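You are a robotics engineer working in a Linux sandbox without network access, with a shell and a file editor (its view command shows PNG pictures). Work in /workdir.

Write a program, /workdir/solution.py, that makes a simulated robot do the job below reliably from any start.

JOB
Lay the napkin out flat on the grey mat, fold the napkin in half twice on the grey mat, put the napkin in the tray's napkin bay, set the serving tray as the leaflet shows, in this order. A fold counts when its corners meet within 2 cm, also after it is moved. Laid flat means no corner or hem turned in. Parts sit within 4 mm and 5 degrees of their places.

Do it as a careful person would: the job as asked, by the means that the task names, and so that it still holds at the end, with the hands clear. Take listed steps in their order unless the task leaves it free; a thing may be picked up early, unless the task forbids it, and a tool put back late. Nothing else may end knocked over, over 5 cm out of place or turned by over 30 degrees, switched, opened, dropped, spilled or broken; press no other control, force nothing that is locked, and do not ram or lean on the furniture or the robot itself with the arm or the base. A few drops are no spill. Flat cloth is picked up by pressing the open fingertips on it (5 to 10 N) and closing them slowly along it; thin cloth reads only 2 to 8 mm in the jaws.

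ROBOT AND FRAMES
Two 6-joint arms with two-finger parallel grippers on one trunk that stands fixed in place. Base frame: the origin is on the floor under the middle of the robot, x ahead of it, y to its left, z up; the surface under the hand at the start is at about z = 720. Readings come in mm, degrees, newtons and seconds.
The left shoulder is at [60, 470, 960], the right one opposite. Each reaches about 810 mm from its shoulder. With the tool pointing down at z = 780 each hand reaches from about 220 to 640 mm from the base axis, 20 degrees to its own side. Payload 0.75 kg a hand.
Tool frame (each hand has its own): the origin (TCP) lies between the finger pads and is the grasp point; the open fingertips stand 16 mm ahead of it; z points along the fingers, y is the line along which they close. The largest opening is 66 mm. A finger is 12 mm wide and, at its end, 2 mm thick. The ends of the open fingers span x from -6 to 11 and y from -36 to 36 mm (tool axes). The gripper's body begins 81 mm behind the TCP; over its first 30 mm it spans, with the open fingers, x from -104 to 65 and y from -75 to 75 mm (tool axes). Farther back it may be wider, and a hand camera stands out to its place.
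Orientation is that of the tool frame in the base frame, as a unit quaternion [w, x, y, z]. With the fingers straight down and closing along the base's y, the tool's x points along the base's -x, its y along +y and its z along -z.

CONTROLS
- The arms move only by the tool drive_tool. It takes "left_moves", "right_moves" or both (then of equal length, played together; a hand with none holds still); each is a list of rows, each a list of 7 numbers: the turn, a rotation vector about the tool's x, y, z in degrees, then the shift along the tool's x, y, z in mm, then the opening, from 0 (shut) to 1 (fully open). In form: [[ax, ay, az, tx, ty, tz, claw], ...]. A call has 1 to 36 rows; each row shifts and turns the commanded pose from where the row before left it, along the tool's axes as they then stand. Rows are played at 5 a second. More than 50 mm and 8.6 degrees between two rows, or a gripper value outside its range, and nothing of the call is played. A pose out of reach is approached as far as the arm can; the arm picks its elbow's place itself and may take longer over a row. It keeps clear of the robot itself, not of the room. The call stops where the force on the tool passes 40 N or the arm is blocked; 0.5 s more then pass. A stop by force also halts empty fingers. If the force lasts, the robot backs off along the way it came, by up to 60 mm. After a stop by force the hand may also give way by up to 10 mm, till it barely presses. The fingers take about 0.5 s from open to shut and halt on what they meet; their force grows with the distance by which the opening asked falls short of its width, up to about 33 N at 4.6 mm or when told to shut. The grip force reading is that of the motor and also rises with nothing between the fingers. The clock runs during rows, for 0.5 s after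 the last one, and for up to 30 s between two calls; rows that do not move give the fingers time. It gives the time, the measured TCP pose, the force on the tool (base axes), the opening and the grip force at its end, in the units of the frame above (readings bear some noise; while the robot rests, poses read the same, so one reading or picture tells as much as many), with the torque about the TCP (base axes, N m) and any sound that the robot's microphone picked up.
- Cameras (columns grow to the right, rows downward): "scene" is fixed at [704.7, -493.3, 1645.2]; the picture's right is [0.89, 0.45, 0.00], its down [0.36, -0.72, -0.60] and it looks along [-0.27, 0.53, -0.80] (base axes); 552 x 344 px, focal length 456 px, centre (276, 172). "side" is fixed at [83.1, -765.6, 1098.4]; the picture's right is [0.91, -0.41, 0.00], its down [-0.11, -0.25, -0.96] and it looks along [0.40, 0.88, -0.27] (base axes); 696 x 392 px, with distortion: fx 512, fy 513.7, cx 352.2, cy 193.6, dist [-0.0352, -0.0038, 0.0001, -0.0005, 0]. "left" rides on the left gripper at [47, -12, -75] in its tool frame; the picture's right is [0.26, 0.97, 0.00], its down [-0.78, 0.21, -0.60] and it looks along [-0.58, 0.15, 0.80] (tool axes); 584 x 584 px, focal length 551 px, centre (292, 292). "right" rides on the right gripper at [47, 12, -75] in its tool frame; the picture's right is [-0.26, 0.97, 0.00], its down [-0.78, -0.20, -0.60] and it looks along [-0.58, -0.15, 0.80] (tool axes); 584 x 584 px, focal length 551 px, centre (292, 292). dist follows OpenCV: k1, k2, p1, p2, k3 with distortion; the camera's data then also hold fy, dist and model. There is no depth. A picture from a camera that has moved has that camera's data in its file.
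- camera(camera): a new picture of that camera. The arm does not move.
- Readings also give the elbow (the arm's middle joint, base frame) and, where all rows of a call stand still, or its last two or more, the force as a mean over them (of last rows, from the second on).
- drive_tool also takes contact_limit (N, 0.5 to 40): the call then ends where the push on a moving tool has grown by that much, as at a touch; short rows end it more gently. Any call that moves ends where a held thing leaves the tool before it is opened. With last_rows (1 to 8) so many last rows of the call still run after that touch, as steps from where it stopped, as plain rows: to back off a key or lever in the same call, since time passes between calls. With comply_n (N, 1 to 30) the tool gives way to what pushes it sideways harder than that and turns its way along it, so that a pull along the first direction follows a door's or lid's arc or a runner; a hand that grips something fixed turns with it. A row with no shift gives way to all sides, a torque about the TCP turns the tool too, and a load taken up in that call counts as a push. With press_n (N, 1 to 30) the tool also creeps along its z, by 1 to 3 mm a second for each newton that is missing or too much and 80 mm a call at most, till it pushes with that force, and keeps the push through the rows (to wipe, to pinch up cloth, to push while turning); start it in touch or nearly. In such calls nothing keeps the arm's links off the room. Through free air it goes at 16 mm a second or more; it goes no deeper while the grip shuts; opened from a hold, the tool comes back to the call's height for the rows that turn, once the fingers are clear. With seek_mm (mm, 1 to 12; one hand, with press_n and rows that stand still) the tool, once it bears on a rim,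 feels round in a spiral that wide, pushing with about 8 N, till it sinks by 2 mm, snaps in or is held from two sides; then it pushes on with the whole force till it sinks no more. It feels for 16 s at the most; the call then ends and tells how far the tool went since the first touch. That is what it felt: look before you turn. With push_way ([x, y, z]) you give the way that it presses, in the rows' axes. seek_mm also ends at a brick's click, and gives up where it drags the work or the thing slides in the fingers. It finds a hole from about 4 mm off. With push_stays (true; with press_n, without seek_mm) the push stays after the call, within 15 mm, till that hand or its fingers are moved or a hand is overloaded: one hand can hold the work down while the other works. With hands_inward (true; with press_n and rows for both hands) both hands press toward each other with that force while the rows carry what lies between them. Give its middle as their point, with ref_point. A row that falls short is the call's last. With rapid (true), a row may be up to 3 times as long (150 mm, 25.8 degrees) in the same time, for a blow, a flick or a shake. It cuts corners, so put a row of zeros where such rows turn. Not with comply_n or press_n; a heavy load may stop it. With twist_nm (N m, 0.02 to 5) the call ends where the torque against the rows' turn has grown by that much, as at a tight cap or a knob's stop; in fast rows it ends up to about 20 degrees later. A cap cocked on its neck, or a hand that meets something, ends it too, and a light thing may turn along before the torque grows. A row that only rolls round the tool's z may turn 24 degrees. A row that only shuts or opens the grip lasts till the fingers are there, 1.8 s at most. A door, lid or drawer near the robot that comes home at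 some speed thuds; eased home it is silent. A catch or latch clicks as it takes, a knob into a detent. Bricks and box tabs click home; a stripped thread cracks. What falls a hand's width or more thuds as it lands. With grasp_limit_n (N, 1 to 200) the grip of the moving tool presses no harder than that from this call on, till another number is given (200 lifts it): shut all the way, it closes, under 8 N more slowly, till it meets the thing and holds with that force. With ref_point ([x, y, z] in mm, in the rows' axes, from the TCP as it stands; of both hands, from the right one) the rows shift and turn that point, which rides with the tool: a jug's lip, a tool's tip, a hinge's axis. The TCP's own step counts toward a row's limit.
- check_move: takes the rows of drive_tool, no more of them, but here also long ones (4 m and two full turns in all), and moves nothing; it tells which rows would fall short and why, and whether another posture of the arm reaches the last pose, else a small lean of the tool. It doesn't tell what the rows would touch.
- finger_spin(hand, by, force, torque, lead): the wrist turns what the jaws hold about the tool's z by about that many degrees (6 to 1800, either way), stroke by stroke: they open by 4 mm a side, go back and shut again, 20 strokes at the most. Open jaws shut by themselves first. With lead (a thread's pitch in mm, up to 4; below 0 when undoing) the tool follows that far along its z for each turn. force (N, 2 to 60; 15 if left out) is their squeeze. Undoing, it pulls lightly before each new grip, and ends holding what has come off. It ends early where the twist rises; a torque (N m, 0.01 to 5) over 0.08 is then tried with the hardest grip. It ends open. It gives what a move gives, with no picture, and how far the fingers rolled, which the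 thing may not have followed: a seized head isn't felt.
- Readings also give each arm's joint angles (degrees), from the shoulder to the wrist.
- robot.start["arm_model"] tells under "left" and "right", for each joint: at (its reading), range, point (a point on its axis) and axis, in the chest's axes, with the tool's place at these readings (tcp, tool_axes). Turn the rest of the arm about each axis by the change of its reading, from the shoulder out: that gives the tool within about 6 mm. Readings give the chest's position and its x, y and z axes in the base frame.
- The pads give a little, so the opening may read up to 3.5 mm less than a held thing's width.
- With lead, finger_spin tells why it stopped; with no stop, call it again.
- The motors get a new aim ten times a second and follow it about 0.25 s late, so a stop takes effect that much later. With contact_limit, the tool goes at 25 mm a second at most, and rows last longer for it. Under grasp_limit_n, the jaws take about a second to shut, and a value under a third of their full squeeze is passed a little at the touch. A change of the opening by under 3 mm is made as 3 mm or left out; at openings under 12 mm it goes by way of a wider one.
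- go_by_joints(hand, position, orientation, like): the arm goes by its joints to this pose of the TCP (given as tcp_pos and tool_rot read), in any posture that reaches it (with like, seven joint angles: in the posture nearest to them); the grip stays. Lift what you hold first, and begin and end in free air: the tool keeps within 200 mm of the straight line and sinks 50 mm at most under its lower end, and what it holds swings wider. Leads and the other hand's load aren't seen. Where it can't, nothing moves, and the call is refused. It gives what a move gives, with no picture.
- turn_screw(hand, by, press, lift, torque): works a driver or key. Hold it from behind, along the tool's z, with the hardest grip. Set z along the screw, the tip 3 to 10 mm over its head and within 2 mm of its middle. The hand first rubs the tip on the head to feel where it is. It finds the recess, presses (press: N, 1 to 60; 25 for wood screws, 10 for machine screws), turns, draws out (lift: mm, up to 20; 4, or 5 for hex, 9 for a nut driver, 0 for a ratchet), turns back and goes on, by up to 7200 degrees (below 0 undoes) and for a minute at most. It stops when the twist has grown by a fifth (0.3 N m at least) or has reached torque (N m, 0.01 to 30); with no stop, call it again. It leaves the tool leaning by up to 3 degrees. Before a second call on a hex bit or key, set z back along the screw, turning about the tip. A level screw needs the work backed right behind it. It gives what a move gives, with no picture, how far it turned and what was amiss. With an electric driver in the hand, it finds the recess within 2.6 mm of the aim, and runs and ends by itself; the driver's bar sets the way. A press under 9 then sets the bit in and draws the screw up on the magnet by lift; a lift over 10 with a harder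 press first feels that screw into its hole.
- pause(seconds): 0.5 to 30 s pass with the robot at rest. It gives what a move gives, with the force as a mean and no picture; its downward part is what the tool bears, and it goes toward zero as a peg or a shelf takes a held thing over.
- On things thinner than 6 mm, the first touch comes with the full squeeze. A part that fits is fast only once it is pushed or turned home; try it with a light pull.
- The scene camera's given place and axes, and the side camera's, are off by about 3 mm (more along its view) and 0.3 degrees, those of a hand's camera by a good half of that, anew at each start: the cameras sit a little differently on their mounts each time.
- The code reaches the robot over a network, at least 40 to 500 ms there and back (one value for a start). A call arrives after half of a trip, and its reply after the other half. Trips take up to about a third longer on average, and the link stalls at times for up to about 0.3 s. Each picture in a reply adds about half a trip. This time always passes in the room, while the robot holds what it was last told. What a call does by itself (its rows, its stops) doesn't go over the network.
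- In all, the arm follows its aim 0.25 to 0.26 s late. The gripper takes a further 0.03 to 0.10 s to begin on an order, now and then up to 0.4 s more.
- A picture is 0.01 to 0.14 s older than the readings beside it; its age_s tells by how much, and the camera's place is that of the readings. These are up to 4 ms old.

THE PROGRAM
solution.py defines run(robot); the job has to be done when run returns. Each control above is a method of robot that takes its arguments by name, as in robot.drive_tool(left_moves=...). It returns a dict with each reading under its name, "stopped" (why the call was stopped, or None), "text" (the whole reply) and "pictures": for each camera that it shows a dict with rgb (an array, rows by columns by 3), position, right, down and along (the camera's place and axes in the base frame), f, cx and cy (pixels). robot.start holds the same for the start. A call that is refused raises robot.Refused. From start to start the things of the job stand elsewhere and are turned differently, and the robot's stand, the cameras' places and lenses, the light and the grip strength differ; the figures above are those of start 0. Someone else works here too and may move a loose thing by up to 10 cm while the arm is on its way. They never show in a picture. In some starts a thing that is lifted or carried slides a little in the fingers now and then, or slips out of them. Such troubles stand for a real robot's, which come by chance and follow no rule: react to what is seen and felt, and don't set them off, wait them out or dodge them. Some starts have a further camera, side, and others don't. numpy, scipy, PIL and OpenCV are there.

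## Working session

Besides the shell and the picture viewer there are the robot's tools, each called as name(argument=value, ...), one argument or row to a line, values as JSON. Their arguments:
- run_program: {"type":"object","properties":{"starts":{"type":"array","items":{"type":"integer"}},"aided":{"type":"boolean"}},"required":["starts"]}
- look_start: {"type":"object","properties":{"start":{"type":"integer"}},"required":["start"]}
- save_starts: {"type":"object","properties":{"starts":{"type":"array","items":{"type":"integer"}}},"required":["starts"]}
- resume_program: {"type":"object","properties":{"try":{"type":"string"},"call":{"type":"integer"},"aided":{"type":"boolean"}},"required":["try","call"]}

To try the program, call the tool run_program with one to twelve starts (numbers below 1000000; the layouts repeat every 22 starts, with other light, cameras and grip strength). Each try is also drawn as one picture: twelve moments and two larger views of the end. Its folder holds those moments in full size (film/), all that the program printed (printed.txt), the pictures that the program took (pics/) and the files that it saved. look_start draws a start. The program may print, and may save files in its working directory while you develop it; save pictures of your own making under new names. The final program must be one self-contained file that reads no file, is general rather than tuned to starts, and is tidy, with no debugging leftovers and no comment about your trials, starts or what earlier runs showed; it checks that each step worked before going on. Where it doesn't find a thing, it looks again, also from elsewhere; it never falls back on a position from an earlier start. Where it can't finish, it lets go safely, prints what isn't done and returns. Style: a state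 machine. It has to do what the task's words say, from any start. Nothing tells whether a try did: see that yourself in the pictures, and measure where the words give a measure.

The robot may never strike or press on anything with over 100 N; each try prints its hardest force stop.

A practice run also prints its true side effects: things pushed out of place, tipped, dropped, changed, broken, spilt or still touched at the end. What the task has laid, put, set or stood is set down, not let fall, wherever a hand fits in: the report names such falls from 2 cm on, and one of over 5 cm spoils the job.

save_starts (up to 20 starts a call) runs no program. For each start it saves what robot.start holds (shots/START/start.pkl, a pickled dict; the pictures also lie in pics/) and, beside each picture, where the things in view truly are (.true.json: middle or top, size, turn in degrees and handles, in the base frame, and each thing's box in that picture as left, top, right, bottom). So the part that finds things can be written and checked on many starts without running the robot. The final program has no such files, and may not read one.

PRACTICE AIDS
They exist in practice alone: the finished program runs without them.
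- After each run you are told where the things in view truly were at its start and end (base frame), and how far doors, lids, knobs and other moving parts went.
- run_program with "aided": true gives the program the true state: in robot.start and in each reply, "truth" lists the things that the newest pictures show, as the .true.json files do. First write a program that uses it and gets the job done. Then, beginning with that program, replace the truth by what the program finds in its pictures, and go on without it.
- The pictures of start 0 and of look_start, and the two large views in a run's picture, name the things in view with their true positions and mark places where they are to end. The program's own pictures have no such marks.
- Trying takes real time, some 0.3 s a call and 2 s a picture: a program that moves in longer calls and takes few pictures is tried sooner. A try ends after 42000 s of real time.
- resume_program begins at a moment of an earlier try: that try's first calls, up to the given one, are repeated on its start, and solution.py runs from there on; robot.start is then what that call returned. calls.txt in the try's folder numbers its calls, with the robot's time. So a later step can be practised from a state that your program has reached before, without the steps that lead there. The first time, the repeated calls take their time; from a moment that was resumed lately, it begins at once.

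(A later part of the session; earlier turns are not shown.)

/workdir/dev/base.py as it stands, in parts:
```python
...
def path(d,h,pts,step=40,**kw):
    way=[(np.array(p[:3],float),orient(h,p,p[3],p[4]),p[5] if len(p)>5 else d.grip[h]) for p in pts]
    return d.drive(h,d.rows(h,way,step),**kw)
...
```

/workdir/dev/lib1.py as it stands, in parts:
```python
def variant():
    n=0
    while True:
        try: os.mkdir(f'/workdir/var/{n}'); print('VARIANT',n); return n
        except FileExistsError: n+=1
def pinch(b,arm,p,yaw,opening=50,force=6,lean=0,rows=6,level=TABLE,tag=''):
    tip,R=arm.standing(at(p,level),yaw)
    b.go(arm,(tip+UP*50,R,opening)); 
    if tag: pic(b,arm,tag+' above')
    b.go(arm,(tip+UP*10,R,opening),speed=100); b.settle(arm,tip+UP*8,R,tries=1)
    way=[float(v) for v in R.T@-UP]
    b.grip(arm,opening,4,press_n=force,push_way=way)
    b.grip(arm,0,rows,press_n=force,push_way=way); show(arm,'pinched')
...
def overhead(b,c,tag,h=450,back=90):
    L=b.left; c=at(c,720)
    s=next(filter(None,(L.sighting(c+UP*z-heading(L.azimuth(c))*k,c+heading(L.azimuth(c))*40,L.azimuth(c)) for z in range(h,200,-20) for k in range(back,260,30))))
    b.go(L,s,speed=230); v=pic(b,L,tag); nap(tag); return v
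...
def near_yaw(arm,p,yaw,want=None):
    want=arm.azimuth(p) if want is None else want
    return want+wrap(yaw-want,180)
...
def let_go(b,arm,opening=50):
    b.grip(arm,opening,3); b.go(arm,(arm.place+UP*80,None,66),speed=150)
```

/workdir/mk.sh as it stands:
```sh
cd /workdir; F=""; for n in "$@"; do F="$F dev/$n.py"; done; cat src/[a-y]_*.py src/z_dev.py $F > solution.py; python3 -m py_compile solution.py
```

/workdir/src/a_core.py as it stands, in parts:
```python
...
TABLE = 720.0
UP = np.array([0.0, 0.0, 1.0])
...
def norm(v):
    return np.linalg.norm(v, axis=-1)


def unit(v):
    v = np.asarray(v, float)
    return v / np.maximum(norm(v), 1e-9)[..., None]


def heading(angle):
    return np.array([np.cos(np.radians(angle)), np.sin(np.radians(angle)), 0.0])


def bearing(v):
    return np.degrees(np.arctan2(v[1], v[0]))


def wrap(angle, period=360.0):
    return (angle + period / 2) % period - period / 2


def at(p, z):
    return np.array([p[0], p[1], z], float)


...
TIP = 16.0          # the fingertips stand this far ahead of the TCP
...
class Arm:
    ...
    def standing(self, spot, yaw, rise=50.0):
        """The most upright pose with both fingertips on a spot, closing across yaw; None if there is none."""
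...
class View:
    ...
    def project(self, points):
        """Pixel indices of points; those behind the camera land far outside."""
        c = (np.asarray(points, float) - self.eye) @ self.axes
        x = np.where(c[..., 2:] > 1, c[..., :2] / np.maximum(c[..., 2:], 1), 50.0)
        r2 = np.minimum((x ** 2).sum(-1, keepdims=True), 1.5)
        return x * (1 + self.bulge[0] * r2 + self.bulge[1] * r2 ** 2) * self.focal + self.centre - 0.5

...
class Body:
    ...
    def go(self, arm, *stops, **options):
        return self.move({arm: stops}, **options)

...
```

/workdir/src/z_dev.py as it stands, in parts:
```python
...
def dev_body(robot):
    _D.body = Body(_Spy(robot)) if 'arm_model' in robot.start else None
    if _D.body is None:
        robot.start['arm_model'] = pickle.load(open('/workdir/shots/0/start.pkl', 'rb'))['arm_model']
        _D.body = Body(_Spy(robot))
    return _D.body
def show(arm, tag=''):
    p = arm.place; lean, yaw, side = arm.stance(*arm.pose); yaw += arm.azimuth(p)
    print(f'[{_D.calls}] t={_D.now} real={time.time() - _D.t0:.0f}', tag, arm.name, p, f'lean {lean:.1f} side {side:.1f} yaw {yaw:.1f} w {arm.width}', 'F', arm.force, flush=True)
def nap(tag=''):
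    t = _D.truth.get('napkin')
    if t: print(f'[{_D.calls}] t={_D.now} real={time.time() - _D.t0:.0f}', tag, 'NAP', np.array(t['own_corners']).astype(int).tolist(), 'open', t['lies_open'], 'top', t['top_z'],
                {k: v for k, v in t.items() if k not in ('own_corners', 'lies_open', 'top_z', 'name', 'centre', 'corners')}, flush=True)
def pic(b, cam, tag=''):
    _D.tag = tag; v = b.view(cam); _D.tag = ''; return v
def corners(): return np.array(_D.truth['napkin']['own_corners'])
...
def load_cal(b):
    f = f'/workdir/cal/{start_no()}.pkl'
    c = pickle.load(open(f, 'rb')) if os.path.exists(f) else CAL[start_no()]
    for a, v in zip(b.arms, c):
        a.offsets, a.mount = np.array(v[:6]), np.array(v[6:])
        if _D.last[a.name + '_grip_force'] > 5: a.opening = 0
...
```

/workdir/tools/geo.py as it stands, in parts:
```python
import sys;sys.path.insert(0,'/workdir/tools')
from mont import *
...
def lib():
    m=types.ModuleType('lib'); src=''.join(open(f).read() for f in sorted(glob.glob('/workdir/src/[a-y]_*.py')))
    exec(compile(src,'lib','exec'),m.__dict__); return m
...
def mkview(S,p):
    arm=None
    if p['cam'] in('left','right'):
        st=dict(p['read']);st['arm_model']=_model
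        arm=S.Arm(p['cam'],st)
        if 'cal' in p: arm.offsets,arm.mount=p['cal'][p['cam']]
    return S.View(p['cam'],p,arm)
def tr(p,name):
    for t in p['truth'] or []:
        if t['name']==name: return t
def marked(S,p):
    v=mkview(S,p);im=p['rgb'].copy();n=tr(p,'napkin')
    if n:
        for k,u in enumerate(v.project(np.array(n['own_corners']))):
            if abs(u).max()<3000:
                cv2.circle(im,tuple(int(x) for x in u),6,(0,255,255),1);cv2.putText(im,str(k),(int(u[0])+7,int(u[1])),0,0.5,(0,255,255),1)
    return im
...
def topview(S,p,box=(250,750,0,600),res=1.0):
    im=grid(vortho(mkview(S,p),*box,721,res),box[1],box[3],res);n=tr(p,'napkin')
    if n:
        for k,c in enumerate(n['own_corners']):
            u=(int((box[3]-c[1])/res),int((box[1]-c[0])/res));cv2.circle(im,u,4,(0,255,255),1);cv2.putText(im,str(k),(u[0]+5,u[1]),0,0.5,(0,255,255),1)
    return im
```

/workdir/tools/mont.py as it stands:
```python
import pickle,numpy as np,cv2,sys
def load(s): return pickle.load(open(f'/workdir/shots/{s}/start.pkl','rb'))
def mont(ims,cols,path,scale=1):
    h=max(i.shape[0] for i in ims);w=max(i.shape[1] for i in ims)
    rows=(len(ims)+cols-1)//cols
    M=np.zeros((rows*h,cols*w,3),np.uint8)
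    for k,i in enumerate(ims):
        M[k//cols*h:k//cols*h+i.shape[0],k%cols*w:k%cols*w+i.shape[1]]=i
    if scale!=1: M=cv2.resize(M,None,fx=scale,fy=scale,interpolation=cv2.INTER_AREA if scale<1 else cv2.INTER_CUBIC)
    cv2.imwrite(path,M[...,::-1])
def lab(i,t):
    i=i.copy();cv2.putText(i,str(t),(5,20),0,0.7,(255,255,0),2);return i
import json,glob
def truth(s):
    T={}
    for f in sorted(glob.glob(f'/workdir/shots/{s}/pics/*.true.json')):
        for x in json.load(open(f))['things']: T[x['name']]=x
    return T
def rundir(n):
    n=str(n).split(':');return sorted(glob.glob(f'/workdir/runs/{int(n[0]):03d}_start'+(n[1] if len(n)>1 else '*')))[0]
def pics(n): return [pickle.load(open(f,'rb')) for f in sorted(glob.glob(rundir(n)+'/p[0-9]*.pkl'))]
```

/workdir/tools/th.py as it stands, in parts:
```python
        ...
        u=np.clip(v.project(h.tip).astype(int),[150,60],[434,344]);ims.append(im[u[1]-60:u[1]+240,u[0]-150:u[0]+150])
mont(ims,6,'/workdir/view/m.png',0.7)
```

resume_program(
  try="036_start10",
  call=71,
  aided=true,
)

```text
start 10: the program ran to its end; ended at 153 s after 14 calls; force stops 0; side effects: none; picture: runs/039_start10/film.png
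truly, at the start (base frame, mm): napkin middle [393.0, 200.0, 747.0], its own corners [[318.0, 310.0, 727.0], [327.0, 138.0, 727.0], [386.0, 191.0, 797.0], [496.0, 282.0, 727.0]], 21% lying open; grey mat top [518.0, 570.0, 720.0], turned -90.0 degrees; tray's napkin bay top [384.0, 209.0, 726.0], turned -98.0 degrees; serving tray middle [423.0, 203.0, 730.0], turned -98.0 degrees; oil cruet middle [350.0, -143.0, 767.0], turned 151.0 degrees; yellow stopper middle [411.0, -47.0, 733.0], turned -2.0 degrees; salt pot middle [269.0, -73.0, 743.0], turned 100.0 degrees; blue lid middle [573.0, -166.0, 732.0], turned -26.0 degrees; oregano pot middle [427.0, -177.0, 743.0], turned 14.0 degrees; green lid middle [478.0, -9.0, 732.0], turned 55.0 degrees; pepper pot middle [255.0, -151.0, 743.0], turned -120.0 degrees; black lid middle [566.0, -64.0, 732.0], turned -8.0 degrees; brown carton back wall middle [368.0, -665.0, 731.0], turned to 178.0 degrees (shut 90.0, open 0.0); brown carton back top flap middle [454.0, -665.0, 731.0], turned to 0.0 degrees (shut 90.0, open 0.0); brown carton right wall middle [368.0, -700.0, 724.0], turned to 2.0 degrees (shut 90.0, open 0.0); brown carton back bottom flap middle [281.0, -665.0, 731.0], turned to 0.0 degrees (shut 90.0, open 0.0)
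truly, at the end (base frame, mm): napkin middle [441.0, 519.0, 724.0], its own corners [[650.0, 402.0, 721.0], [279.0, 395.0, 739.0], [273.0, 439.0, 722.0], [491.0, 720.0, 721.0]], 62% lying open; grey mat top [518.0, 570.0, 720.0], turned -90.0 degrees; tray's napkin bay top [384.0, 209.0, 726.0], turned -98.0 degrees; serving tray middle [423.0, 203.0, 730.0], turned -98.0 degrees; oil cruet middle [350.0, -143.0, 767.0], turned 151.0 degrees; yellow stopper middle [411.0, -47.0, 733.0], turned -2.0 degrees; salt pot middle [269.0, -73.0, 743.0], turned 100.0 degrees; blue lid middle [573.0, -166.0, 732.0], turned -26.0 degrees; oregano pot middle [427.0, -177.0, 743.0], turned 14.0 degrees; green lid middle [478.0, -9.0, 732.0], turned 55.0 degrees; pepper pot middle [255.0, -151.0, 743.0], turned -120.0 degrees; black lid middle [566.0, -64.0, 732.0], turned -8.0 degrees; olive oil tin middle [312.0, -325.0, 740.0], turned 0.0 degrees; caper jar middle [443.0, -325.0, 753.0], turned -90.0 degrees; brown carton left bottom flap middle [285.0, -490.0, 728.0], turned to 0.0 degrees (shut 90.0, open 0.0); brown carton left wall middle [368.0, -490.0, 728.0], turned to 2.0 degrees (shut 90.0, open 0.0)
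truly, parts that move: brown carton back wall turns from 90 (shut) to 0 (open) degrees: 178 at the start, 178 to 178 on the way, 178 at the end; brown carton back top flap turns from 90 (shut) to 0 (open) degrees: 0 at the start, 0 to 0 on the way, 0 at the end; brown carton right wall turns from 90 (shut) to 0 (open) degrees: 2 at the start, 2 to 2 on the way, 2 at the end; brown carton back bottom flap turns from 90 (shut) to 0 (open) degrees: 0 at the start, 0 to 0 on the way, 0 at the end; brown carton left bottom flap turns from 90 (shut) to 0 (open) degrees: 0 at the start, 0 to 0 on the way, 0 at the end; brown carton left wall turns from 90 (shut) to 0 (open) degrees: 2 at the start, 2 to 2 on the way, 2 at the end
VARIANT 2
[6] t=141.3 real=12 pinched left [282.6 716.  737.3] lean 0.6 side 0.3 yaw 1.4 w 2.0 F [-3.2 -3.8  9. ]
[8] t=143.9 real=22 mid NAP [[649, 398, 721], [279, 403, 739], [273, 581, 770], [575, 765, 721]] open 0.77 top 798.0 {}
[10] t=146.7 real=31 carried NAP [[650, 402, 721], [279, 396, 739], [278, 446, 722], [491, 720, 721]] open 0.62 top 753.0 {}
[10] t=146.7 real=31  left [296.9 433.3 745.7] lean -0.4 side 0.5 yaw 1.4 w 2.0 F [-3.3  1.2  4.3]
[14] t=152.9 real=42 first NAP [[650, 402, 721], [279, 395, 739], [273, 439, 722], [491, 720, 721]] open 0.62 top 753.0 {}
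```

```bash
cd /workdir; cat > tools/fv.py <<'EOF'
"""fv.py "[runs]" "[idx]" : scene pictures cropped round the napkin, hand pictures as top views"""
import sys;sys.path.insert(0,'/workdir/tools')
from geo import *
S=lib();ims=[];idx=eval(sys.argv[2]);N=int(sys.argv[3]) if len(sys.argv)>3 else 330
box=eval(sys.argv[4]) if len(sys.argv)>4 else (220,720,320,820)
for r in eval(sys.argv[1]):
    P=pics(r)
    for i in idx:
        if i>=len(P): ims.append(np.zeros((N,N,3),np.uint8)); continue
        p=P[i]
        if p['cam'] in('scene','side'):
            v=mkview(S,p);u=v.project(np.array([[x,y,z] for x in box[:2] for y in box[2:] for z in (720,800)]));c=(u.min(0)+u.max(0))/2;w=np.ptp(u,axis=0).max()*0.85
            k=N/w; im=cv2.warpAffine(p['rgb'],np.array([[k,0,N/2-k*c[0]],[0,k,N/2-k*c[1]]]),(N,N),flags=cv2.INTER_CUBIC)
            n=tr(p,'napkin')
            for j,q in enumerate(v.project(np.array(n['own_corners'])) if n else []):
                q=((q-c)*k+N/2).astype(int);cv2.circle(im,tuple(map(int,q)),3,(0,255,255),1);cv2.putText(im,str(j),(int(q[0])+5,int(q[1])),0,0.45,(0,255,255),1)
        else: im=topview(S,p,box,(box[1]-box[0])/N)
        im=im.copy();cv2.putText(im,f"{r}:{i} {p['tag']}",(3,N-6),0,0.5,(255,255,0),1);ims.append(im)
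mont(ims,int(sys.argv[5]) if len(sys.argv)>5 else len(idx),'/workdir/view/m.png')
EOF
python3 tools/fv.py "[37,38,39]" "[1,2,3]"
```

```text
(no output)
```

View /workdir/view/m.png

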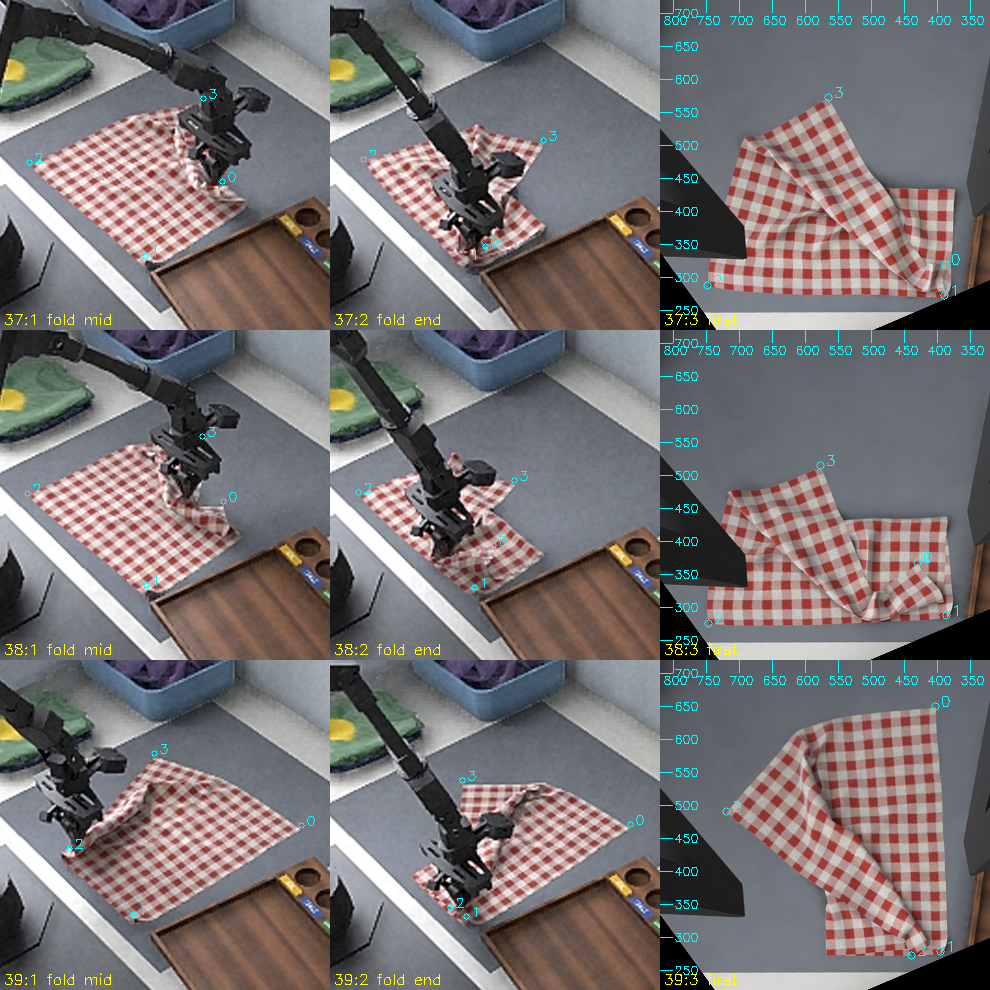

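```bash
cd /workdir; tail -1 runs/037_start10/calls.txt; cat > dev/e21.py <<'EOF'
def run(robot):
    b=dev_body(robot); L,R=b.arms; load_cal(b); v=variant(); pic(b,'scene'); c=corners()
    a,t,o,along,inside=[(3,2,0,32,12),(3,0,2,12,32)][v]
    e=unit(at(c[o]-c[a],0)); f=np.cross(UP,e); f*=np.sign(f@(c[t]-c[a])); p=c[a]+e*along+f*inside
    E=unit(at(c[1]-c[t],0)); F=np.cross(UP,E); F*=np.sign(F@(c[t]-c[a]))
    yaw=near_yaw(L,p,bearing(f if v==0 else e),0); yaw2=yaw+wrap(bearing(E)-bearing(e))
    pinch(b,L,p,yaw,opening=40)
    p=at(L.place,720); q=at(c[t]+E*along-F*(inside-5),720); o=at(c[1],720); S=[]
    for s,z in ((0.06,40),(0.2,80),(0.4,100),(0.6,100),(0.8,80),(0.95,45),(1,12)):
        r=norm(p-o)+(norm(q-o)-norm(p-o))*s; w=bearing(p-o)+wrap(bearing(q-o)-bearing(p-o))*s
        S.append((*L.standing(o+heading(w)*np.sqrt(r*r-z*z)+UP*z,yaw+(yaw2-yaw)*s,0),None))
    b.go(L,*S[:3],speed=110); pic(b,'scene','mid'); nap('mid'); b.go(L,*S[3:],speed=110); pic(b,'scene','end'); nap('end'); show(L)
    let_go(b,L); overhead(b,(450,540),'second',h=560)
EOF
sh mk.sh lib1 e21;  rm -rf var; mkdir var; for i in 37 39; do python3 tools/dry.py $i -1 2>&1 | cut -c1-150|grep -v NAP | tail -3; done;  rm -rf var; mkdir var
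```

```text
85 159.1 s camera
VARIANT 0
[6] t=166.9 real=0 pinched left [539.9 556.5 744. ] lean -0.0 side 0.0 yaw -55.0 w 1.2 F [-3.3 -2.1 -5.1]
[10] t=172.3 real=0  left [292.7 715.5 748. ] lean -0.0 side 0.0 yaw -2.2 w 1.2 F [-3.3 -2.1 -5.1]
VARIANT 1
[6] t=161.0 real=0 pinched left [508.9 690.9 744. ] lean -0.0 side 0.0 yaw 52.2 w 1.2 F [-4.7 -0.8 -5.8]
[10] t=166.4 real=0  left [637.3 428.8 748. ] lean -0.0 side -0.0 yaw 1.1 w 1.2 F [-4.7 -0.8 -5.8]
```

resume_program(
  try="037_start10",
  call=85,
  aided=true,
)

```text
start 10: the program ran to its end; ended at 182 s after 14 calls; force stops 0; side effects: none; picture: runs/040_start10/film.png
truly, at the start (base frame, mm): napkin middle [393.0, 200.0, 747.0], its own corners [[318.0, 310.0, 727.0], [327.0, 138.0, 727.0], [386.0, 191.0, 797.0], [496.0, 282.0, 727.0]], 21% lying open; grey mat top [518.0, 570.0, 720.0], turned -90.0 degrees; tray's napkin bay top [384.0, 209.0, 726.0], turned -98.0 degrees; serving tray middle [423.0, 203.0, 730.0], turned -98.0 degrees; oil cruet middle [350.0, -143.0, 767.0], turned 151.0 degrees; yellow stopper middle [411.0, -47.0, 733.0], turned -2.0 degrees; salt pot middle [269.0, -73.0, 743.0], turned 100.0 degrees; blue lid middle [573.0, -166.0, 732.0], turned -26.0 degrees; oregano pot middle [427.0, -177.0, 743.0], turned 14.0 degrees; green lid middle [478.0, -9.0, 732.0], turned 55.0 degrees; pepper pot middle [255.0, -151.0, 743.0], turned -120.0 degrees; black lid middle [566.0, -64.0, 732.0], turned -8.0 degrees; brown carton back wall middle [368.0, -665.0, 731.0], turned to 178.0 degrees (shut 90.0, open 0.0); brown carton back top flap middle [454.0, -665.0, 731.0], turned to 0.0 degrees (shut 90.0, open 0.0); brown carton right wall middle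 [368.0, -700.0, 724.0], turned to 2.0 degrees (shut 90.0, open 0.0); brown carton back bottom flap middle [281.0, -665.0, 731.0], turned to 0.0 degrees (shut 90.0, open 0.0)
truly, at the end (base frame, mm): napkin middle [392.0, 540.0, 725.0], its own corners [[325.0, 388.0, 729.0], [274.0, 392.0, 739.0], [287.0, 747.0, 721.0], [585.0, 574.0, 721.0]], 57% lying open; grey mat top [518.0, 570.0, 720.0], turned -90.0 degrees; tray's napkin bay top [384.0, 209.0, 726.0], turned -98.0 degrees; serving tray middle [423.0, 203.0, 730.0], turned -98.0 degrees; oil cruet middle [350.0, -143.0, 767.0], turned 151.0 degrees; yellow stopper middle [411.0, -47.0, 733.0], turned -2.0 degrees; salt pot middle [269.0, -73.0, 743.0], turned 100.0 degrees; blue lid middle [573.0, -166.0, 732.0], turned -26.0 degrees; oregano pot middle [427.0, -177.0, 743.0], turned 14.0 degrees; green lid middle [478.0, -9.0, 732.0], turned 55.0 degrees; pepper pot middle [255.0, -151.0, 743.0], turned -120.0 degrees; black lid middle [566.0, -64.0, 732.0], turned -8.0 degrees; olive oil tin middle [312.0, -325.0, 740.0], turned 0.0 degrees; caper jar middle [443.0, -325.0, 753.0], turned -90.0 degrees; brown carton left bottom flap middle [285.0, -490.0, 728.0], turned to 0.0 degrees (shut 90.0, open 0.0); brown carton left wall middle [368.0, -490.0, 728.0], turned to 2.0 degrees (shut 90.0, open 0.0)
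truly, parts that move: brown carton back wall turns from 90 (shut) to 0 (open) degrees: 178 at the start, 178 to 178 on the way, 178 at the end; brown carton back top flap turns from 90 (shut) to 0 (open) degrees: 0 at the start, 0 to 0 on the way, 0 at the end; brown carton right wall turns from 90 (shut) to 0 (open) degrees: 2 at the start, 2 to 2 on the way, 2 at the end; brown carton back bottom flap turns from 90 (shut) to 0 (open) degrees: 0 at the start, 0 to 0 on the way, 0 at the end; brown carton left bottom flap turns from 90 (shut) to 0 (open) degrees: 0 at the start, 0 to 0 on the way, 0 at the end; brown carton left wall turns from 90 (shut) to 0 (open) degrees: 2 at the start, 2 to 2 on the way, 2 at the end
VARIANT 0
[6] t=169.3 real=14 pinched left [545.2 556.4 737.1] lean 0.9 side 0.0 yaw -55.3 w 0.0 F [-3.8 -0.5  8.9]
[8] t=171.9 real=18 mid NAP [[325, 388, 729], [274, 392, 739], [287, 747, 721], [585, 574, 721]] open 0.57 top 749.0 {}
[10] t=175.3 real=21 end NAP [[325, 388, 729], [274, 392, 739], [287, 747, 721], [585, 574, 721]] open 0.57 top 749.0 {}
[10] t=175.3 real=21  left [294.4 715.6 747.5] lean 0.3 side -0.2 yaw -2.4 w 0.0 F [2.  0.7 2.4]
[14] t=181.7 real=25 second NAP [[325, 388, 729], [274, 392, 739], [287, 747, 721], [585, 574, 721]] open 0.57 top 749.0 {}
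```

resume_program(
  try="039_start10",
  call=85,
  aided=true,
)

```text
start 10: the program ran to its end; ended at 177 s after 14 calls; force stops 0; side effects: none; picture: runs/041_start10/film.png
truly, at the start (base frame, mm): napkin middle [393.0, 200.0, 747.0], its own corners [[318.0, 310.0, 727.0], [327.0, 138.0, 727.0], [386.0, 191.0, 797.0], [496.0, 282.0, 727.0]], 21% lying open; grey mat top [518.0, 570.0, 720.0], turned -90.0 degrees; tray's napkin bay top [384.0, 209.0, 726.0], turned -98.0 degrees; serving tray middle [423.0, 203.0, 730.0], turned -98.0 degrees; oil cruet middle [350.0, -143.0, 767.0], turned 151.0 degrees; yellow stopper middle [411.0, -47.0, 733.0], turned -2.0 degrees; salt pot middle [269.0, -73.0, 743.0], turned 100.0 degrees; blue lid middle [573.0, -166.0, 732.0], turned -26.0 degrees; oregano pot middle [427.0, -177.0, 743.0], turned 14.0 degrees; green lid middle [478.0, -9.0, 732.0], turned 55.0 degrees; pepper pot middle [255.0, -151.0, 743.0], turned -120.0 degrees; black lid middle [566.0, -64.0, 732.0], turned -8.0 degrees; brown carton back wall middle [368.0, -665.0, 731.0], turned to 178.0 degrees (shut 90.0, open 0.0); brown carton back top flap middle [454.0, -665.0, 731.0], turned to 0.0 degrees (shut 90.0, open 0.0); brown carton right wall middle [368.0, -700.0, 724.0], turned to 2.0 degrees (shut 90.0, open 0.0); brown carton back bottom flap middle [281.0, -665.0, 731.0], turned to 0.0 degrees (shut 90.0, open 0.0)
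truly, at the end (base frame, mm): napkin middle [462.0, 486.0, 722.0], its own corners [[651.0, 392.0, 721.0], [280.0, 395.0, 739.0], [277.0, 476.0, 723.0], [647.0, 450.0, 722.0]], 49% lying open; grey mat top [518.0, 570.0, 720.0], turned -90.0 degrees; tray's napkin bay top [384.0, 209.0, 726.0], turned -98.0 degrees; serving tray middle [423.0, 203.0, 730.0], turned -98.0 degrees; oil cruet middle [350.0, -143.0, 767.0], turned 151.0 degrees; yellow stopper middle [411.0, -47.0, 733.0], turned -2.0 degrees; salt pot middle [269.0, -73.0, 743.0], turned 100.0 degrees; blue lid middle [573.0, -166.0, 732.0], turned -26.0 degrees; oregano pot middle [427.0, -177.0, 743.0], turned 14.0 degrees; green lid middle [478.0, -9.0, 732.0], turned 55.0 degrees; pepper pot middle [255.0, -151.0, 743.0], turned -120.0 degrees; black lid middle [566.0, -64.0, 732.0], turned -8.0 degrees; olive oil tin middle [312.0, -325.0, 740.0], turned 0.0 degrees; caper jar middle [443.0, -325.0, 753.0], turned -90.0 degrees; brown carton left bottom flap middle [285.0, -490.0, 728.0], turned to 0.0 degrees (shut 90.0, open 0.0); brown carton left wall middle [368.0, -490.0, 728.0], turned to 2.0 degrees (shut 90.0, open 0.0)
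truly, parts that move: brown carton back wall turns from 90 (shut) to 0 (open) degrees: 178 at the start, 178 to 178 on the way, 178 at the end; brown carton back top flap turns from 90 (shut) to 0 (open) degrees: 0 at the start, 0 to 0 on the way, 0 at the end; brown carton right wall turns from 90 (shut) to 0 (open) degrees: 2 at the start, 2 to 2 on the way, 2 at the end; brown carton back bottom flap turns from 90 (shut) to 0 (open) degrees: 0 at the start, 0 to 0 on the way, 0 at the end; brown carton left bottom flap turns from 90 (shut) to 0 (open) degrees: 0 at the start, 0 to 0 on the way, 0 at the end; brown carton left wall turns from 90 (shut) to 0 (open) degrees: 2 at the start, 2 to 2 on the way, 2 at the end
VARIANT 1
[6] t=163.3 real=16 pinched left [514.1 694.4 737.1] lean 1.1 side 0.1 yaw 52.0 w 2.0 F [-2.1 -0.9  8.9]
[8] t=165.9 real=26 mid NAP [[651, 410, 721], [280, 394, 739], [274, 446, 723], [582, 599, 791]] open 0.52 top 821.0 {}
[10] t=169.3 real=36 end NAP [[651, 393, 721], [280, 395, 739], [278, 478, 723], [646, 447, 722]] open 0.49 top 740.0 {}
[10] t=169.3 real=36  left [634.3 431.9 740.9] lean -1.3 side 0.1 yaw 2.0 w 2.0 F [-14.7   1.4   2.7]
[14] t=177.0 real=48 second NAP [[651, 392, 721], [280, 395, 739], [277, 476, 723], [647, 450, 722]] open 0.49 top 739.0 {}
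```

```bash
cd /workdir; python3 tools/fv.py "[40,41]" "[1,2,3]" 400
```

```text
(no output)
```

View /workdir/view/m.png

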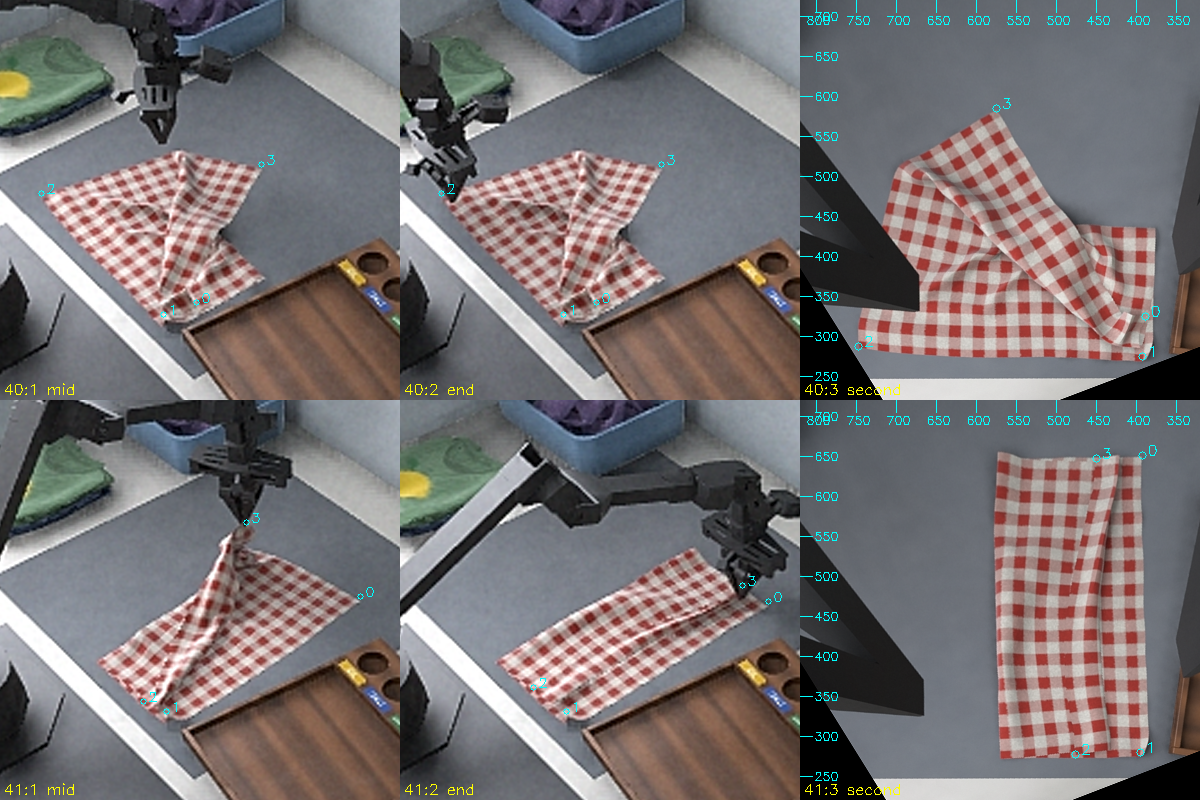

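```bash
cd /workdir; cat >> dev/lib1.py <<'EOF'
def sweep(b,q,yaw,yaw2,h,pivot=None,end=12,speed=110,tag=None):
    L=b.left; p,R=L.pose; p=at(p+R[:,2]*TIP,TABLE); q=at(q,TABLE); S=[]
    for s,z in ((0.06,0.4*h),(0.2,0.8*h),(0.4,h),(0.6,h),(0.8,0.8*h),(0.95,0.35*h+0.6*end),(1,end)):
        if pivot is None: x=p+(q-p)*s+UP*z
        else:
            o=at(pivot,TABLE); r=norm(p-o)+(norm(q-o)-norm(p-o))*s; w=bearing(p-o)+wrap(bearing(q-o)-bearing(p-o))*s
            x=o+heading(w)*np.sqrt(r*r-z*z)+UP*z
        S.append((*L.standing(x,yaw+(yaw2-yaw)*min(1,s*1.2),0),None))
    b.go(L,*S,speed=speed)
    if tag: pic(b,'scene',tag); nap(tag); show(L)
def hems(c,a,t,o):
    e=unit(at(c[o]-c[a],0)); f=np.cross(UP,e); f*=np.sign(f@(c[t]-c[a])); return e,f
def pinch2(b,p,yaw,opening):
    L=b.left
    for k in range(2):
        c=corners(); pinch(b,L,p,yaw,opening=opening,force=8+2*k,rows=8+4*k)
        if L.width>0.5: return True
        pic(b,'scene'); print('missed',corners()-c); b.go(L,(L.place+UP*30,None,None)); p=p+(corners()-c)[np.argmin(norm(c-p))]
    return False
EOF
cat > dev/e22.py <<'EOF'
def run(robot):
    b=dev_body(robot); L,R=b.arms; load_cal(b); v=variant(); pic(b,'scene'); c=corners()
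    e,f=hems(c,0,1,3)
    if v==0:
        d=unit(e+f); yaw=bearing(-d); p=c[0]+d*26; yaw2=-128; q=c[1]+heading(52)*20
    else:
        yaw=bearing(-f); p=c[0]+e*24+f*6; yaw2=yaw-45; q=c[1]+heading(60)*20
    if not pinch2(b,p,yaw,36): return
    sweep(b,q,yaw,yaw2,80,tag='A'); let_go(b,L,40); overhead(b,(450,540),'first',h=400); c=corners()
    e,f=hems(c,3,2,0)
    if v==0:
        d=unit(e+f); yaw=bearing(-d); p=c[3]+d*26; yaw2=90; q=c[2]+heading(-90)*24
    else:
        yaw=bearing(-f); p=c[3]+e*24+f*6; yaw2=0; q=c[2]+heading(-90)*20
    if not pinch2(b,p,yaw,36): return
    sweep(b,q,yaw,yaw2,90,pivot=c[0],tag='B'); let_go(b,L,40); overhead(b,(420,540),'second',h=400)
EOF
sh mk.sh lib1 e22;  rm -rf var; mkdir var; for i in 36 36; do python3 tools/dry.py $i -1 2>&1 | cut -c1-150|grep -v NAP | tail -3; done;  rm -rf var; mkdir var
```

```text
[8] t=144.4 real=0  left [304.3 403.8 748. ] lean 0.0 side -0.0 yaw -128.0 w 1.2 F [-0.2  0.2 -3.2]
[17] t=159.6 real=0 pinched left [617.3 749.2 743.6] lean 11.2 side 4.4 yaw 47.9 w 1.2 F [-0.2  0.2 -3.2]
[19] t=164.29999999999998 real=0  left [265.1 720.9 748. ] lean 0.0 side 0.0 yaw 90.0 w 1.2 F [-0.2  0.2 -3.2]
[8] t=144.4 real=0  left [302.  405.3 748. ] lean 0.0 side 0.0 yaw -42.1 w 1.2 F [-0.2  0.2 -3.2]
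[17] t=157.4 real=0 pinched left [627.8 746.5 743.4] lean 14.7 side -6.3 yaw 2.9 w 1.2 F [-0.2  0.2 -3.2]
[19] t=162.3 real=0  left [265.1 724.9 748. ] lean -0.0 side 0.0 yaw 0.0 w 1.2 F [-0.2  0.2 -3.2]
```

resume_program(
  try="036_start10",
  call=71,
  aided=true,
)

```text
start 10: the program ran to its end; ended at 184 s after 23 calls; force stops 0; side effects: none; picture: runs/042_start10/film.png
truly, at the start (base frame, mm): napkin middle [393.0, 200.0, 747.0], its own corners [[318.0, 310.0, 727.0], [327.0, 138.0, 727.0], [386.0, 191.0, 797.0], [496.0, 282.0, 727.0]], 21% lying open; grey mat top [518.0, 570.0, 720.0], turned -90.0 degrees; tray's napkin bay top [384.0, 209.0, 726.0], turned -98.0 degrees; serving tray middle [423.0, 203.0, 730.0], turned -98.0 degrees; oil cruet middle [350.0, -143.0, 767.0], turned 151.0 degrees; yellow stopper middle [411.0, -47.0, 733.0], turned -2.0 degrees; salt pot middle [269.0, -73.0, 743.0], turned 100.0 degrees; blue lid middle [573.0, -166.0, 732.0], turned -26.0 degrees; oregano pot middle [427.0, -177.0, 743.0], turned 14.0 degrees; green lid middle [478.0, -9.0, 732.0], turned 55.0 degrees; pepper pot middle [255.0, -151.0, 743.0], turned -120.0 degrees; black lid middle [566.0, -64.0, 732.0], turned -8.0 degrees; brown carton back wall middle [368.0, -665.0, 731.0], turned to 178.0 degrees (shut 90.0, open 0.0); brown carton back top flap middle [454.0, -665.0, 731.0], turned to 0.0 degrees (shut 90.0, open 0.0); brown carton right wall middle [368.0, -700.0, 724.0], turned to 2.0 degrees (shut 90.0, open 0.0); brown carton back bottom flap middle [281.0, -665.0, 731.0], turned to 0.0 degrees (shut 90.0, open 0.0)
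truly, at the end (base frame, mm): napkin middle [359.0, 573.0, 726.0], its own corners [[283.0, 400.0, 722.0], [299.0, 387.0, 739.0], [260.0, 748.0, 721.0], [320.0, 710.0, 723.0]], 45% lying open; grey mat top [518.0, 570.0, 720.0], turned -90.0 degrees; tray's napkin bay top [384.0, 209.0, 726.0], turned -98.0 degrees; serving tray middle [423.0, 203.0, 730.0], turned -98.0 degrees; oil cruet middle [350.0, -143.0, 767.0], turned 151.0 degrees; yellow stopper middle [411.0, -47.0, 733.0], turned -2.0 degrees; salt pot middle [269.0, -73.0, 743.0], turned 100.0 degrees; blue lid middle [573.0, -166.0, 732.0], turned -26.0 degrees; oregano pot middle [427.0, -177.0, 743.0], turned 14.0 degrees; green lid middle [478.0, -9.0, 732.0], turned 55.0 degrees; pepper pot middle [255.0, -151.0, 743.0], turned -120.0 degrees; black lid middle [566.0, -64.0, 732.0], turned -8.0 degrees; olive oil tin middle [312.0, -325.0, 740.0], turned 0.0 degrees; caper jar middle [443.0, -325.0, 753.0], turned -90.0 degrees; brown carton left bottom flap middle [285.0, -490.0, 728.0], turned to 0.0 degrees (shut 90.0, open 0.0); brown carton left wall middle [368.0, -490.0, 728.0], turned to 2.0 degrees (shut 90.0, open 0.0)
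truly, parts that move: brown carton back wall turns from 90 (shut) to 0 (open) degrees: 178 at the start, 178 to 178 on the way, 178 at the end; brown carton back top flap turns from 90 (shut) to 0 (open) degrees: 0 at the start, 0 to 0 on the way, 0 at the end; brown carton right wall turns from 90 (shut) to 0 (open) degrees: 2 at the start, 2 to 2 on the way, 2 at the end; brown carton back bottom flap turns from 90 (shut) to 0 (open) degrees: 0 at the start, 0 to 0 on the way, 0 at the end; brown carton left bottom flap turns from 90 (shut) to 0 (open) degrees: 0 at the start, 0 to 0 on the way, 0 at the end; brown carton left wall turns from 90 (shut) to 0 (open) degrees: 2 at the start, 2 to 2 on the way, 2 at the end
VARIANT 0
[6] t=146.7 real=31 pinched left [640.7 412.7 737.3] lean 0.9 side 0.1 yaw -42.4 w 2.2 F [-8.6  0.7 10.6]
[8] t=151.3 real=46 A NAP [[285, 388, 736], [297, 384, 739], [276, 746, 721], [585, 597, 721]] open 0.58 top 751.0 {}
[8] t=151.3 real=46  left [305.6 404.3 745.4] lean -0.0 side 0.4 yaw -127.8 w 2.2 F [ 2.4 -0.2  3.1]
[12] t=159.4 real=53 first NAP [[282, 393, 733], [298, 384, 739], [276, 746, 721], [585, 597, 721]] open 0.58 top 751.0 {}
[17] t=172.5 real=76 pinched left [564.6 601.7 737. ] lean 0.9 side 0.1 yaw -11.0 w 3.1 F [-3.6 -1.2 10.7]
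[19] t=177.4 real=90 B NAP [[283, 400, 722], [299, 387, 739], [262, 749, 721], [305, 725, 723]] open 0.43 top 766.0 {}
[19] t=177.4 real=90  left [277.7 720.7 745.2] lean -0.1 side -0.0 yaw 89.7 w 1.4 F [-0.5 -1.3  3.3]
[23] t=184.2 real=99 second NAP [[283, 400, 722], [299, 387, 739], [260, 748, 721], [320, 710, 723]] open 0.45 top 758.0 {}
```

resume_program(
  try="036_start10",
  call=71,
  aided=true,
)

```text
start 10: the program ran to its end; ended at 181 s after 23 calls; force stops 0; side effects: none; picture: runs/043_start10/film.png
truly, at the start (base frame, mm): napkin middle [393.0, 200.0, 747.0], its own corners [[318.0, 310.0, 727.0], [327.0, 138.0, 727.0], [386.0, 191.0, 797.0], [496.0, 282.0, 727.0]], 21% lying open; grey mat top [518.0, 570.0, 720.0], turned -90.0 degrees; tray's napkin bay top [384.0, 209.0, 726.0], turned -98.0 degrees; serving tray middle [423.0, 203.0, 730.0], turned -98.0 degrees; oil cruet middle [350.0, -143.0, 767.0], turned 151.0 degrees; yellow stopper middle [411.0, -47.0, 733.0], turned -2.0 degrees; salt pot middle [269.0, -73.0, 743.0], turned 100.0 degrees; blue lid middle [573.0, -166.0, 732.0], turned -26.0 degrees; oregano pot middle [427.0, -177.0, 743.0], turned 14.0 degrees; green lid middle [478.0, -9.0, 732.0], turned 55.0 degrees; pepper pot middle [255.0, -151.0, 743.0], turned -120.0 degrees; black lid middle [566.0, -64.0, 732.0], turned -8.0 degrees; brown carton back wall middle [368.0, -665.0, 731.0], turned to 178.0 degrees (shut 90.0, open 0.0); brown carton back top flap middle [454.0, -665.0, 731.0], turned to 0.0 degrees (shut 90.0, open 0.0); brown carton right wall middle [368.0, -700.0, 724.0], turned to 2.0 degrees (shut 90.0, open 0.0); brown carton back bottom flap middle [281.0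, -665.0, 731.0], turned to 0.0 degrees (shut 90.0, open 0.0)
truly, at the end (base frame, mm): napkin middle [350.0, 581.0, 726.0], its own corners [[289.0, 432.0, 745.0], [301.0, 387.0, 739.0], [237.0, 743.0, 721.0], [279.0, 748.0, 730.0]], 46% lying open; grey mat top [518.0, 570.0, 720.0], turned -90.0 degrees; tray's napkin bay top [384.0, 209.0, 726.0], turned -98.0 degrees; serving tray middle [423.0, 203.0, 730.0], turned -98.0 degrees; oil cruet middle [350.0, -143.0, 767.0], turned 151.0 degrees; yellow stopper middle [411.0, -47.0, 733.0], turned -2.0 degrees; salt pot middle [269.0, -73.0, 743.0], turned 100.0 degrees; blue lid middle [573.0, -166.0, 732.0], turned -26.0 degrees; oregano pot middle [427.0, -177.0, 743.0], turned 14.0 degrees; green lid middle [478.0, -9.0, 732.0], turned 55.0 degrees; pepper pot middle [255.0, -151.0, 743.0], turned -120.0 degrees; black lid middle [566.0, -64.0, 732.0], turned -8.0 degrees; olive oil tin middle [312.0, -325.0, 740.0], turned 0.0 degrees; caper jar middle [443.0, -325.0, 753.0], turned -90.0 degrees; brown carton left bottom flap middle [285.0, -490.0, 728.0], turned to 0.0 degrees (shut 90.0, open 0.0); brown carton left wall middle [368.0, -490.0, 728.0], turned to 2.0 degrees (shut 90.0, open 0.0)
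truly, parts that move: brown carton back wall turns from 90 (shut) to 0 (open) degrees: 178 at the start, 178 to 178 on the way, 178 at the end; brown carton back top flap turns from 90 (shut) to 0 (open) degrees: 0 at the start, 0 to 0 on the way, 0 at the end; brown carton right wall turns from 90 (shut) to 0 (open) degrees: 2 at the start, 2 to 2 on the way, 2 at the end; brown carton back bottom flap turns from 90 (shut) to 0 (open) degrees: 0 at the start, 0 to 0 on the way, 0 at the end; brown carton left bottom flap turns from 90 (shut) to 0 (open) degrees: 0 at the start, 0 to 0 on the way, 0 at the end; brown carton left wall turns from 90 (shut) to 0 (open) degrees: 2 at the start, 2 to 2 on the way, 2 at the end
VARIANT 1
[6] t=146.5 real=28 pinched left [655.1 421.9 737.6] lean 3.2 side 0.3 yaw 3.0 w 2.5 F [-5.2  0.8 10.5]
[8] t=151.3 real=45 A NAP [[303, 402, 727], [290, 385, 739], [278, 745, 721], [587, 584, 721]] open 0.58 top 754.0 {}
[8] t=151.3 real=45  left [302. 404. 746.] lean -0.1 side 0.1 yaw -42.1 w 2.0 F [ 2.4 -0.3  3.3]
[12] t=157.3 real=54 first NAP [[305, 401, 732], [290, 385, 739], [278, 745, 721], [587, 584, 721]] open 0.58 top 753.0 {}
[17] t=170.8 real=81 pinched left [569.2 575.3 737.1] lean 0.9 side -0.3 yaw -57.3 w 3.4 F [-3.4 -1.  10.6]
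[19] t=175.4 real=98 B NAP [[290, 430, 747], [301, 387, 739], [239, 743, 721], [278, 737, 730]] open 0.44 top 762.0 {}
[19] t=175.4 real=98  left [277.8 723.2 746. ] lean 0.0 side 0.1 yaw -0.2 w 1.7 F [1.4 1.3 3.7]
[23] t=181.0 real=106 second NAP [[289, 432, 745], [301, 387, 739], [237, 743, 721], [279, 748, 730]] open 0.46 top 757.0 {}
```

```bash
cd /workdir; python3 tools/fv.py "[42,43]" "[1,2,3,4]" 380 "(220,640,350,770)"
```

```text
(no output)
```

View /workdir/view/m.png

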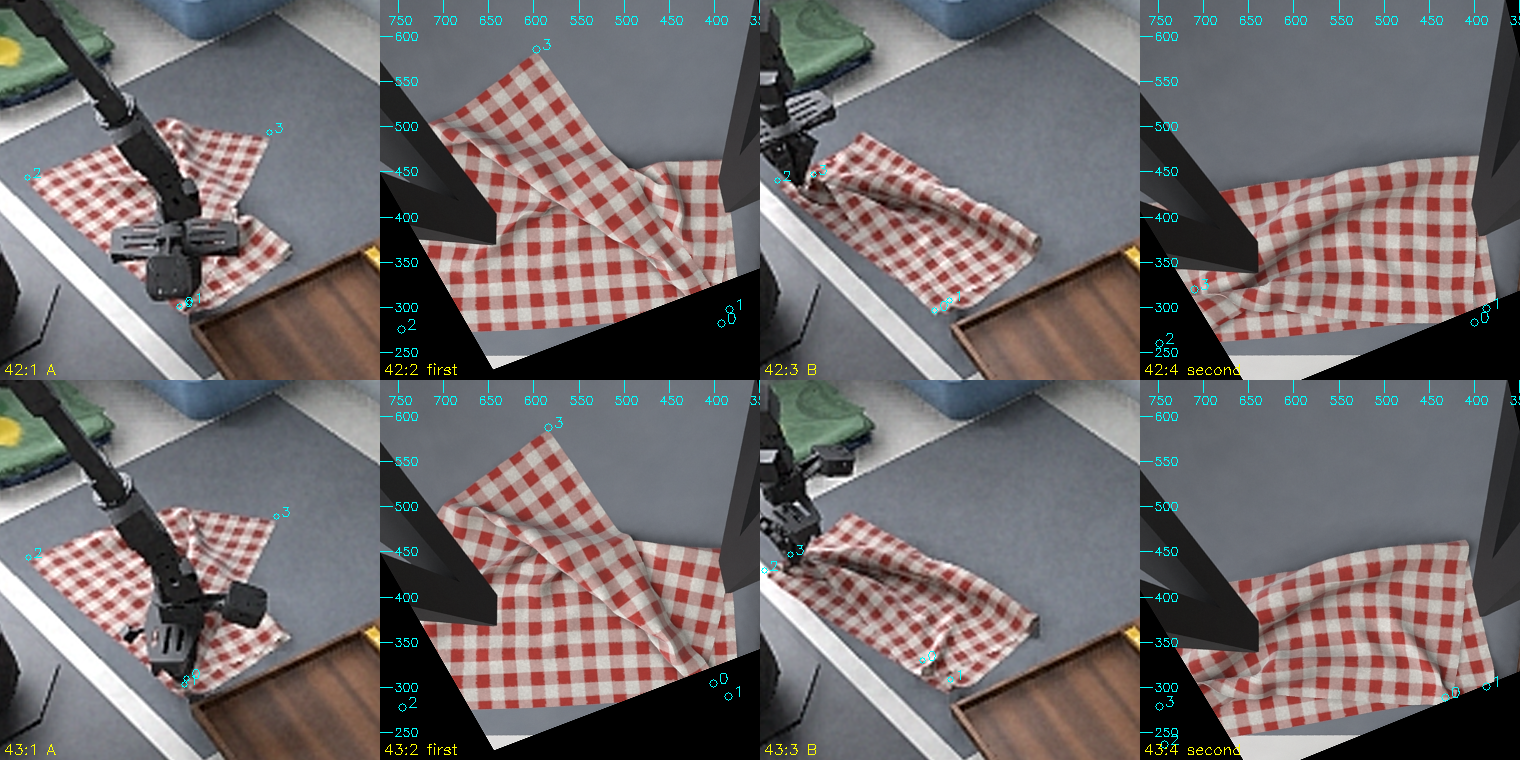

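```bash
cd /workdir; cat > dev/e23.py <<'EOF'
def run(robot):
    b=dev_body(robot); L,R=b.arms; load_cal(b); v=variant(); pic(b,'scene'); c=corners()
    e,f=hems(c,3,2,0); d=unit(e+f); E=unit(at(c[1]-c[2],0)); F=np.cross(UP,E)
    rot=wrap(bearing(E)-bearing(e))
    if v==0: yaw=near_yaw(L,c[3],bearing(d)+90,-90); p=c[3]+d*26; yaw2=yaw+rot+70; q=c[2]+unit(E+F)*36; op=40
    if v==1: yaw=near_yaw(L,c[3],bearing(e),-120); p=c[3]+f*22+e*9; yaw2=yaw+rot; q=c[2]+E*9+F*30; op=36
    if v==2: yaw=bearing(-d); p=c[3]+d*22; yaw2=yaw+rot; q=c[2]+E*18+F*20; op=30
    print(yaw,yaw2,q)
    if not pinch2(b,p,yaw,op): return
    pic(b,L,'pinched')
    sweep(b,q,yaw,yaw2,140,pivot=c[0],tag='B'); let_go(b,L,40); overhead(b,(380,570),'second',h=480,back=30)
EOF
sh mk.sh lib1 e23;  rm -rf var; mkdir var; for i in 1 2 3; do python3 tools/dry.py 42 2 2>&1 | cut -c1-150|grep -v NAP | tail -3; done;  rm -rf var; mkdir var
```

```text
-101.04890567165472 28.4777865197982 [303.  722.1 721. ]
[6] t=168.1 real=0 pinched left [559.5 602.  744. ] lean -0.0 side 0.0 yaw -101.0 w 1.2 F [-5.  -0.9 -2.4]
[9] t=173.6 real=0  left [302.9 721.9 748. ] lean -0.0 side 0.0 yaw 28.5 w 1.2 F [-5.  -0.9 -2.4]
-146.04890567165475 -86.52221348020183 [306.5 738.8 721. ]
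[6] t=169.3 real=0 pinched left [565.2 610.2 744. ] lean -0.0 side 0.0 yaw -146.0 w 1.2 F [-5.  -0.9 -2.4]
[9] t=174.20000000000002 real=0  left [306.5 738.6 748. ] lean 0.0 side 0.0 yaw -86.5 w 1.2 F [-5.  -0.9 -2.4]
-11.048905671654744 48.47778651979818 [297.1 729.2 721. ]
[6] t=166.9 real=0 pinched left [563.4 601.2 744. ] lean -0.0 side 0.0 yaw -11.0 w 1.2 F [-5.  -0.9 -2.4]
[9] t=171.8 real=0  left [297. 729. 748.] lean 0.0 side -0.0 yaw 48.5 w 1.2 F [-5.  -0.9 -2.4]
```

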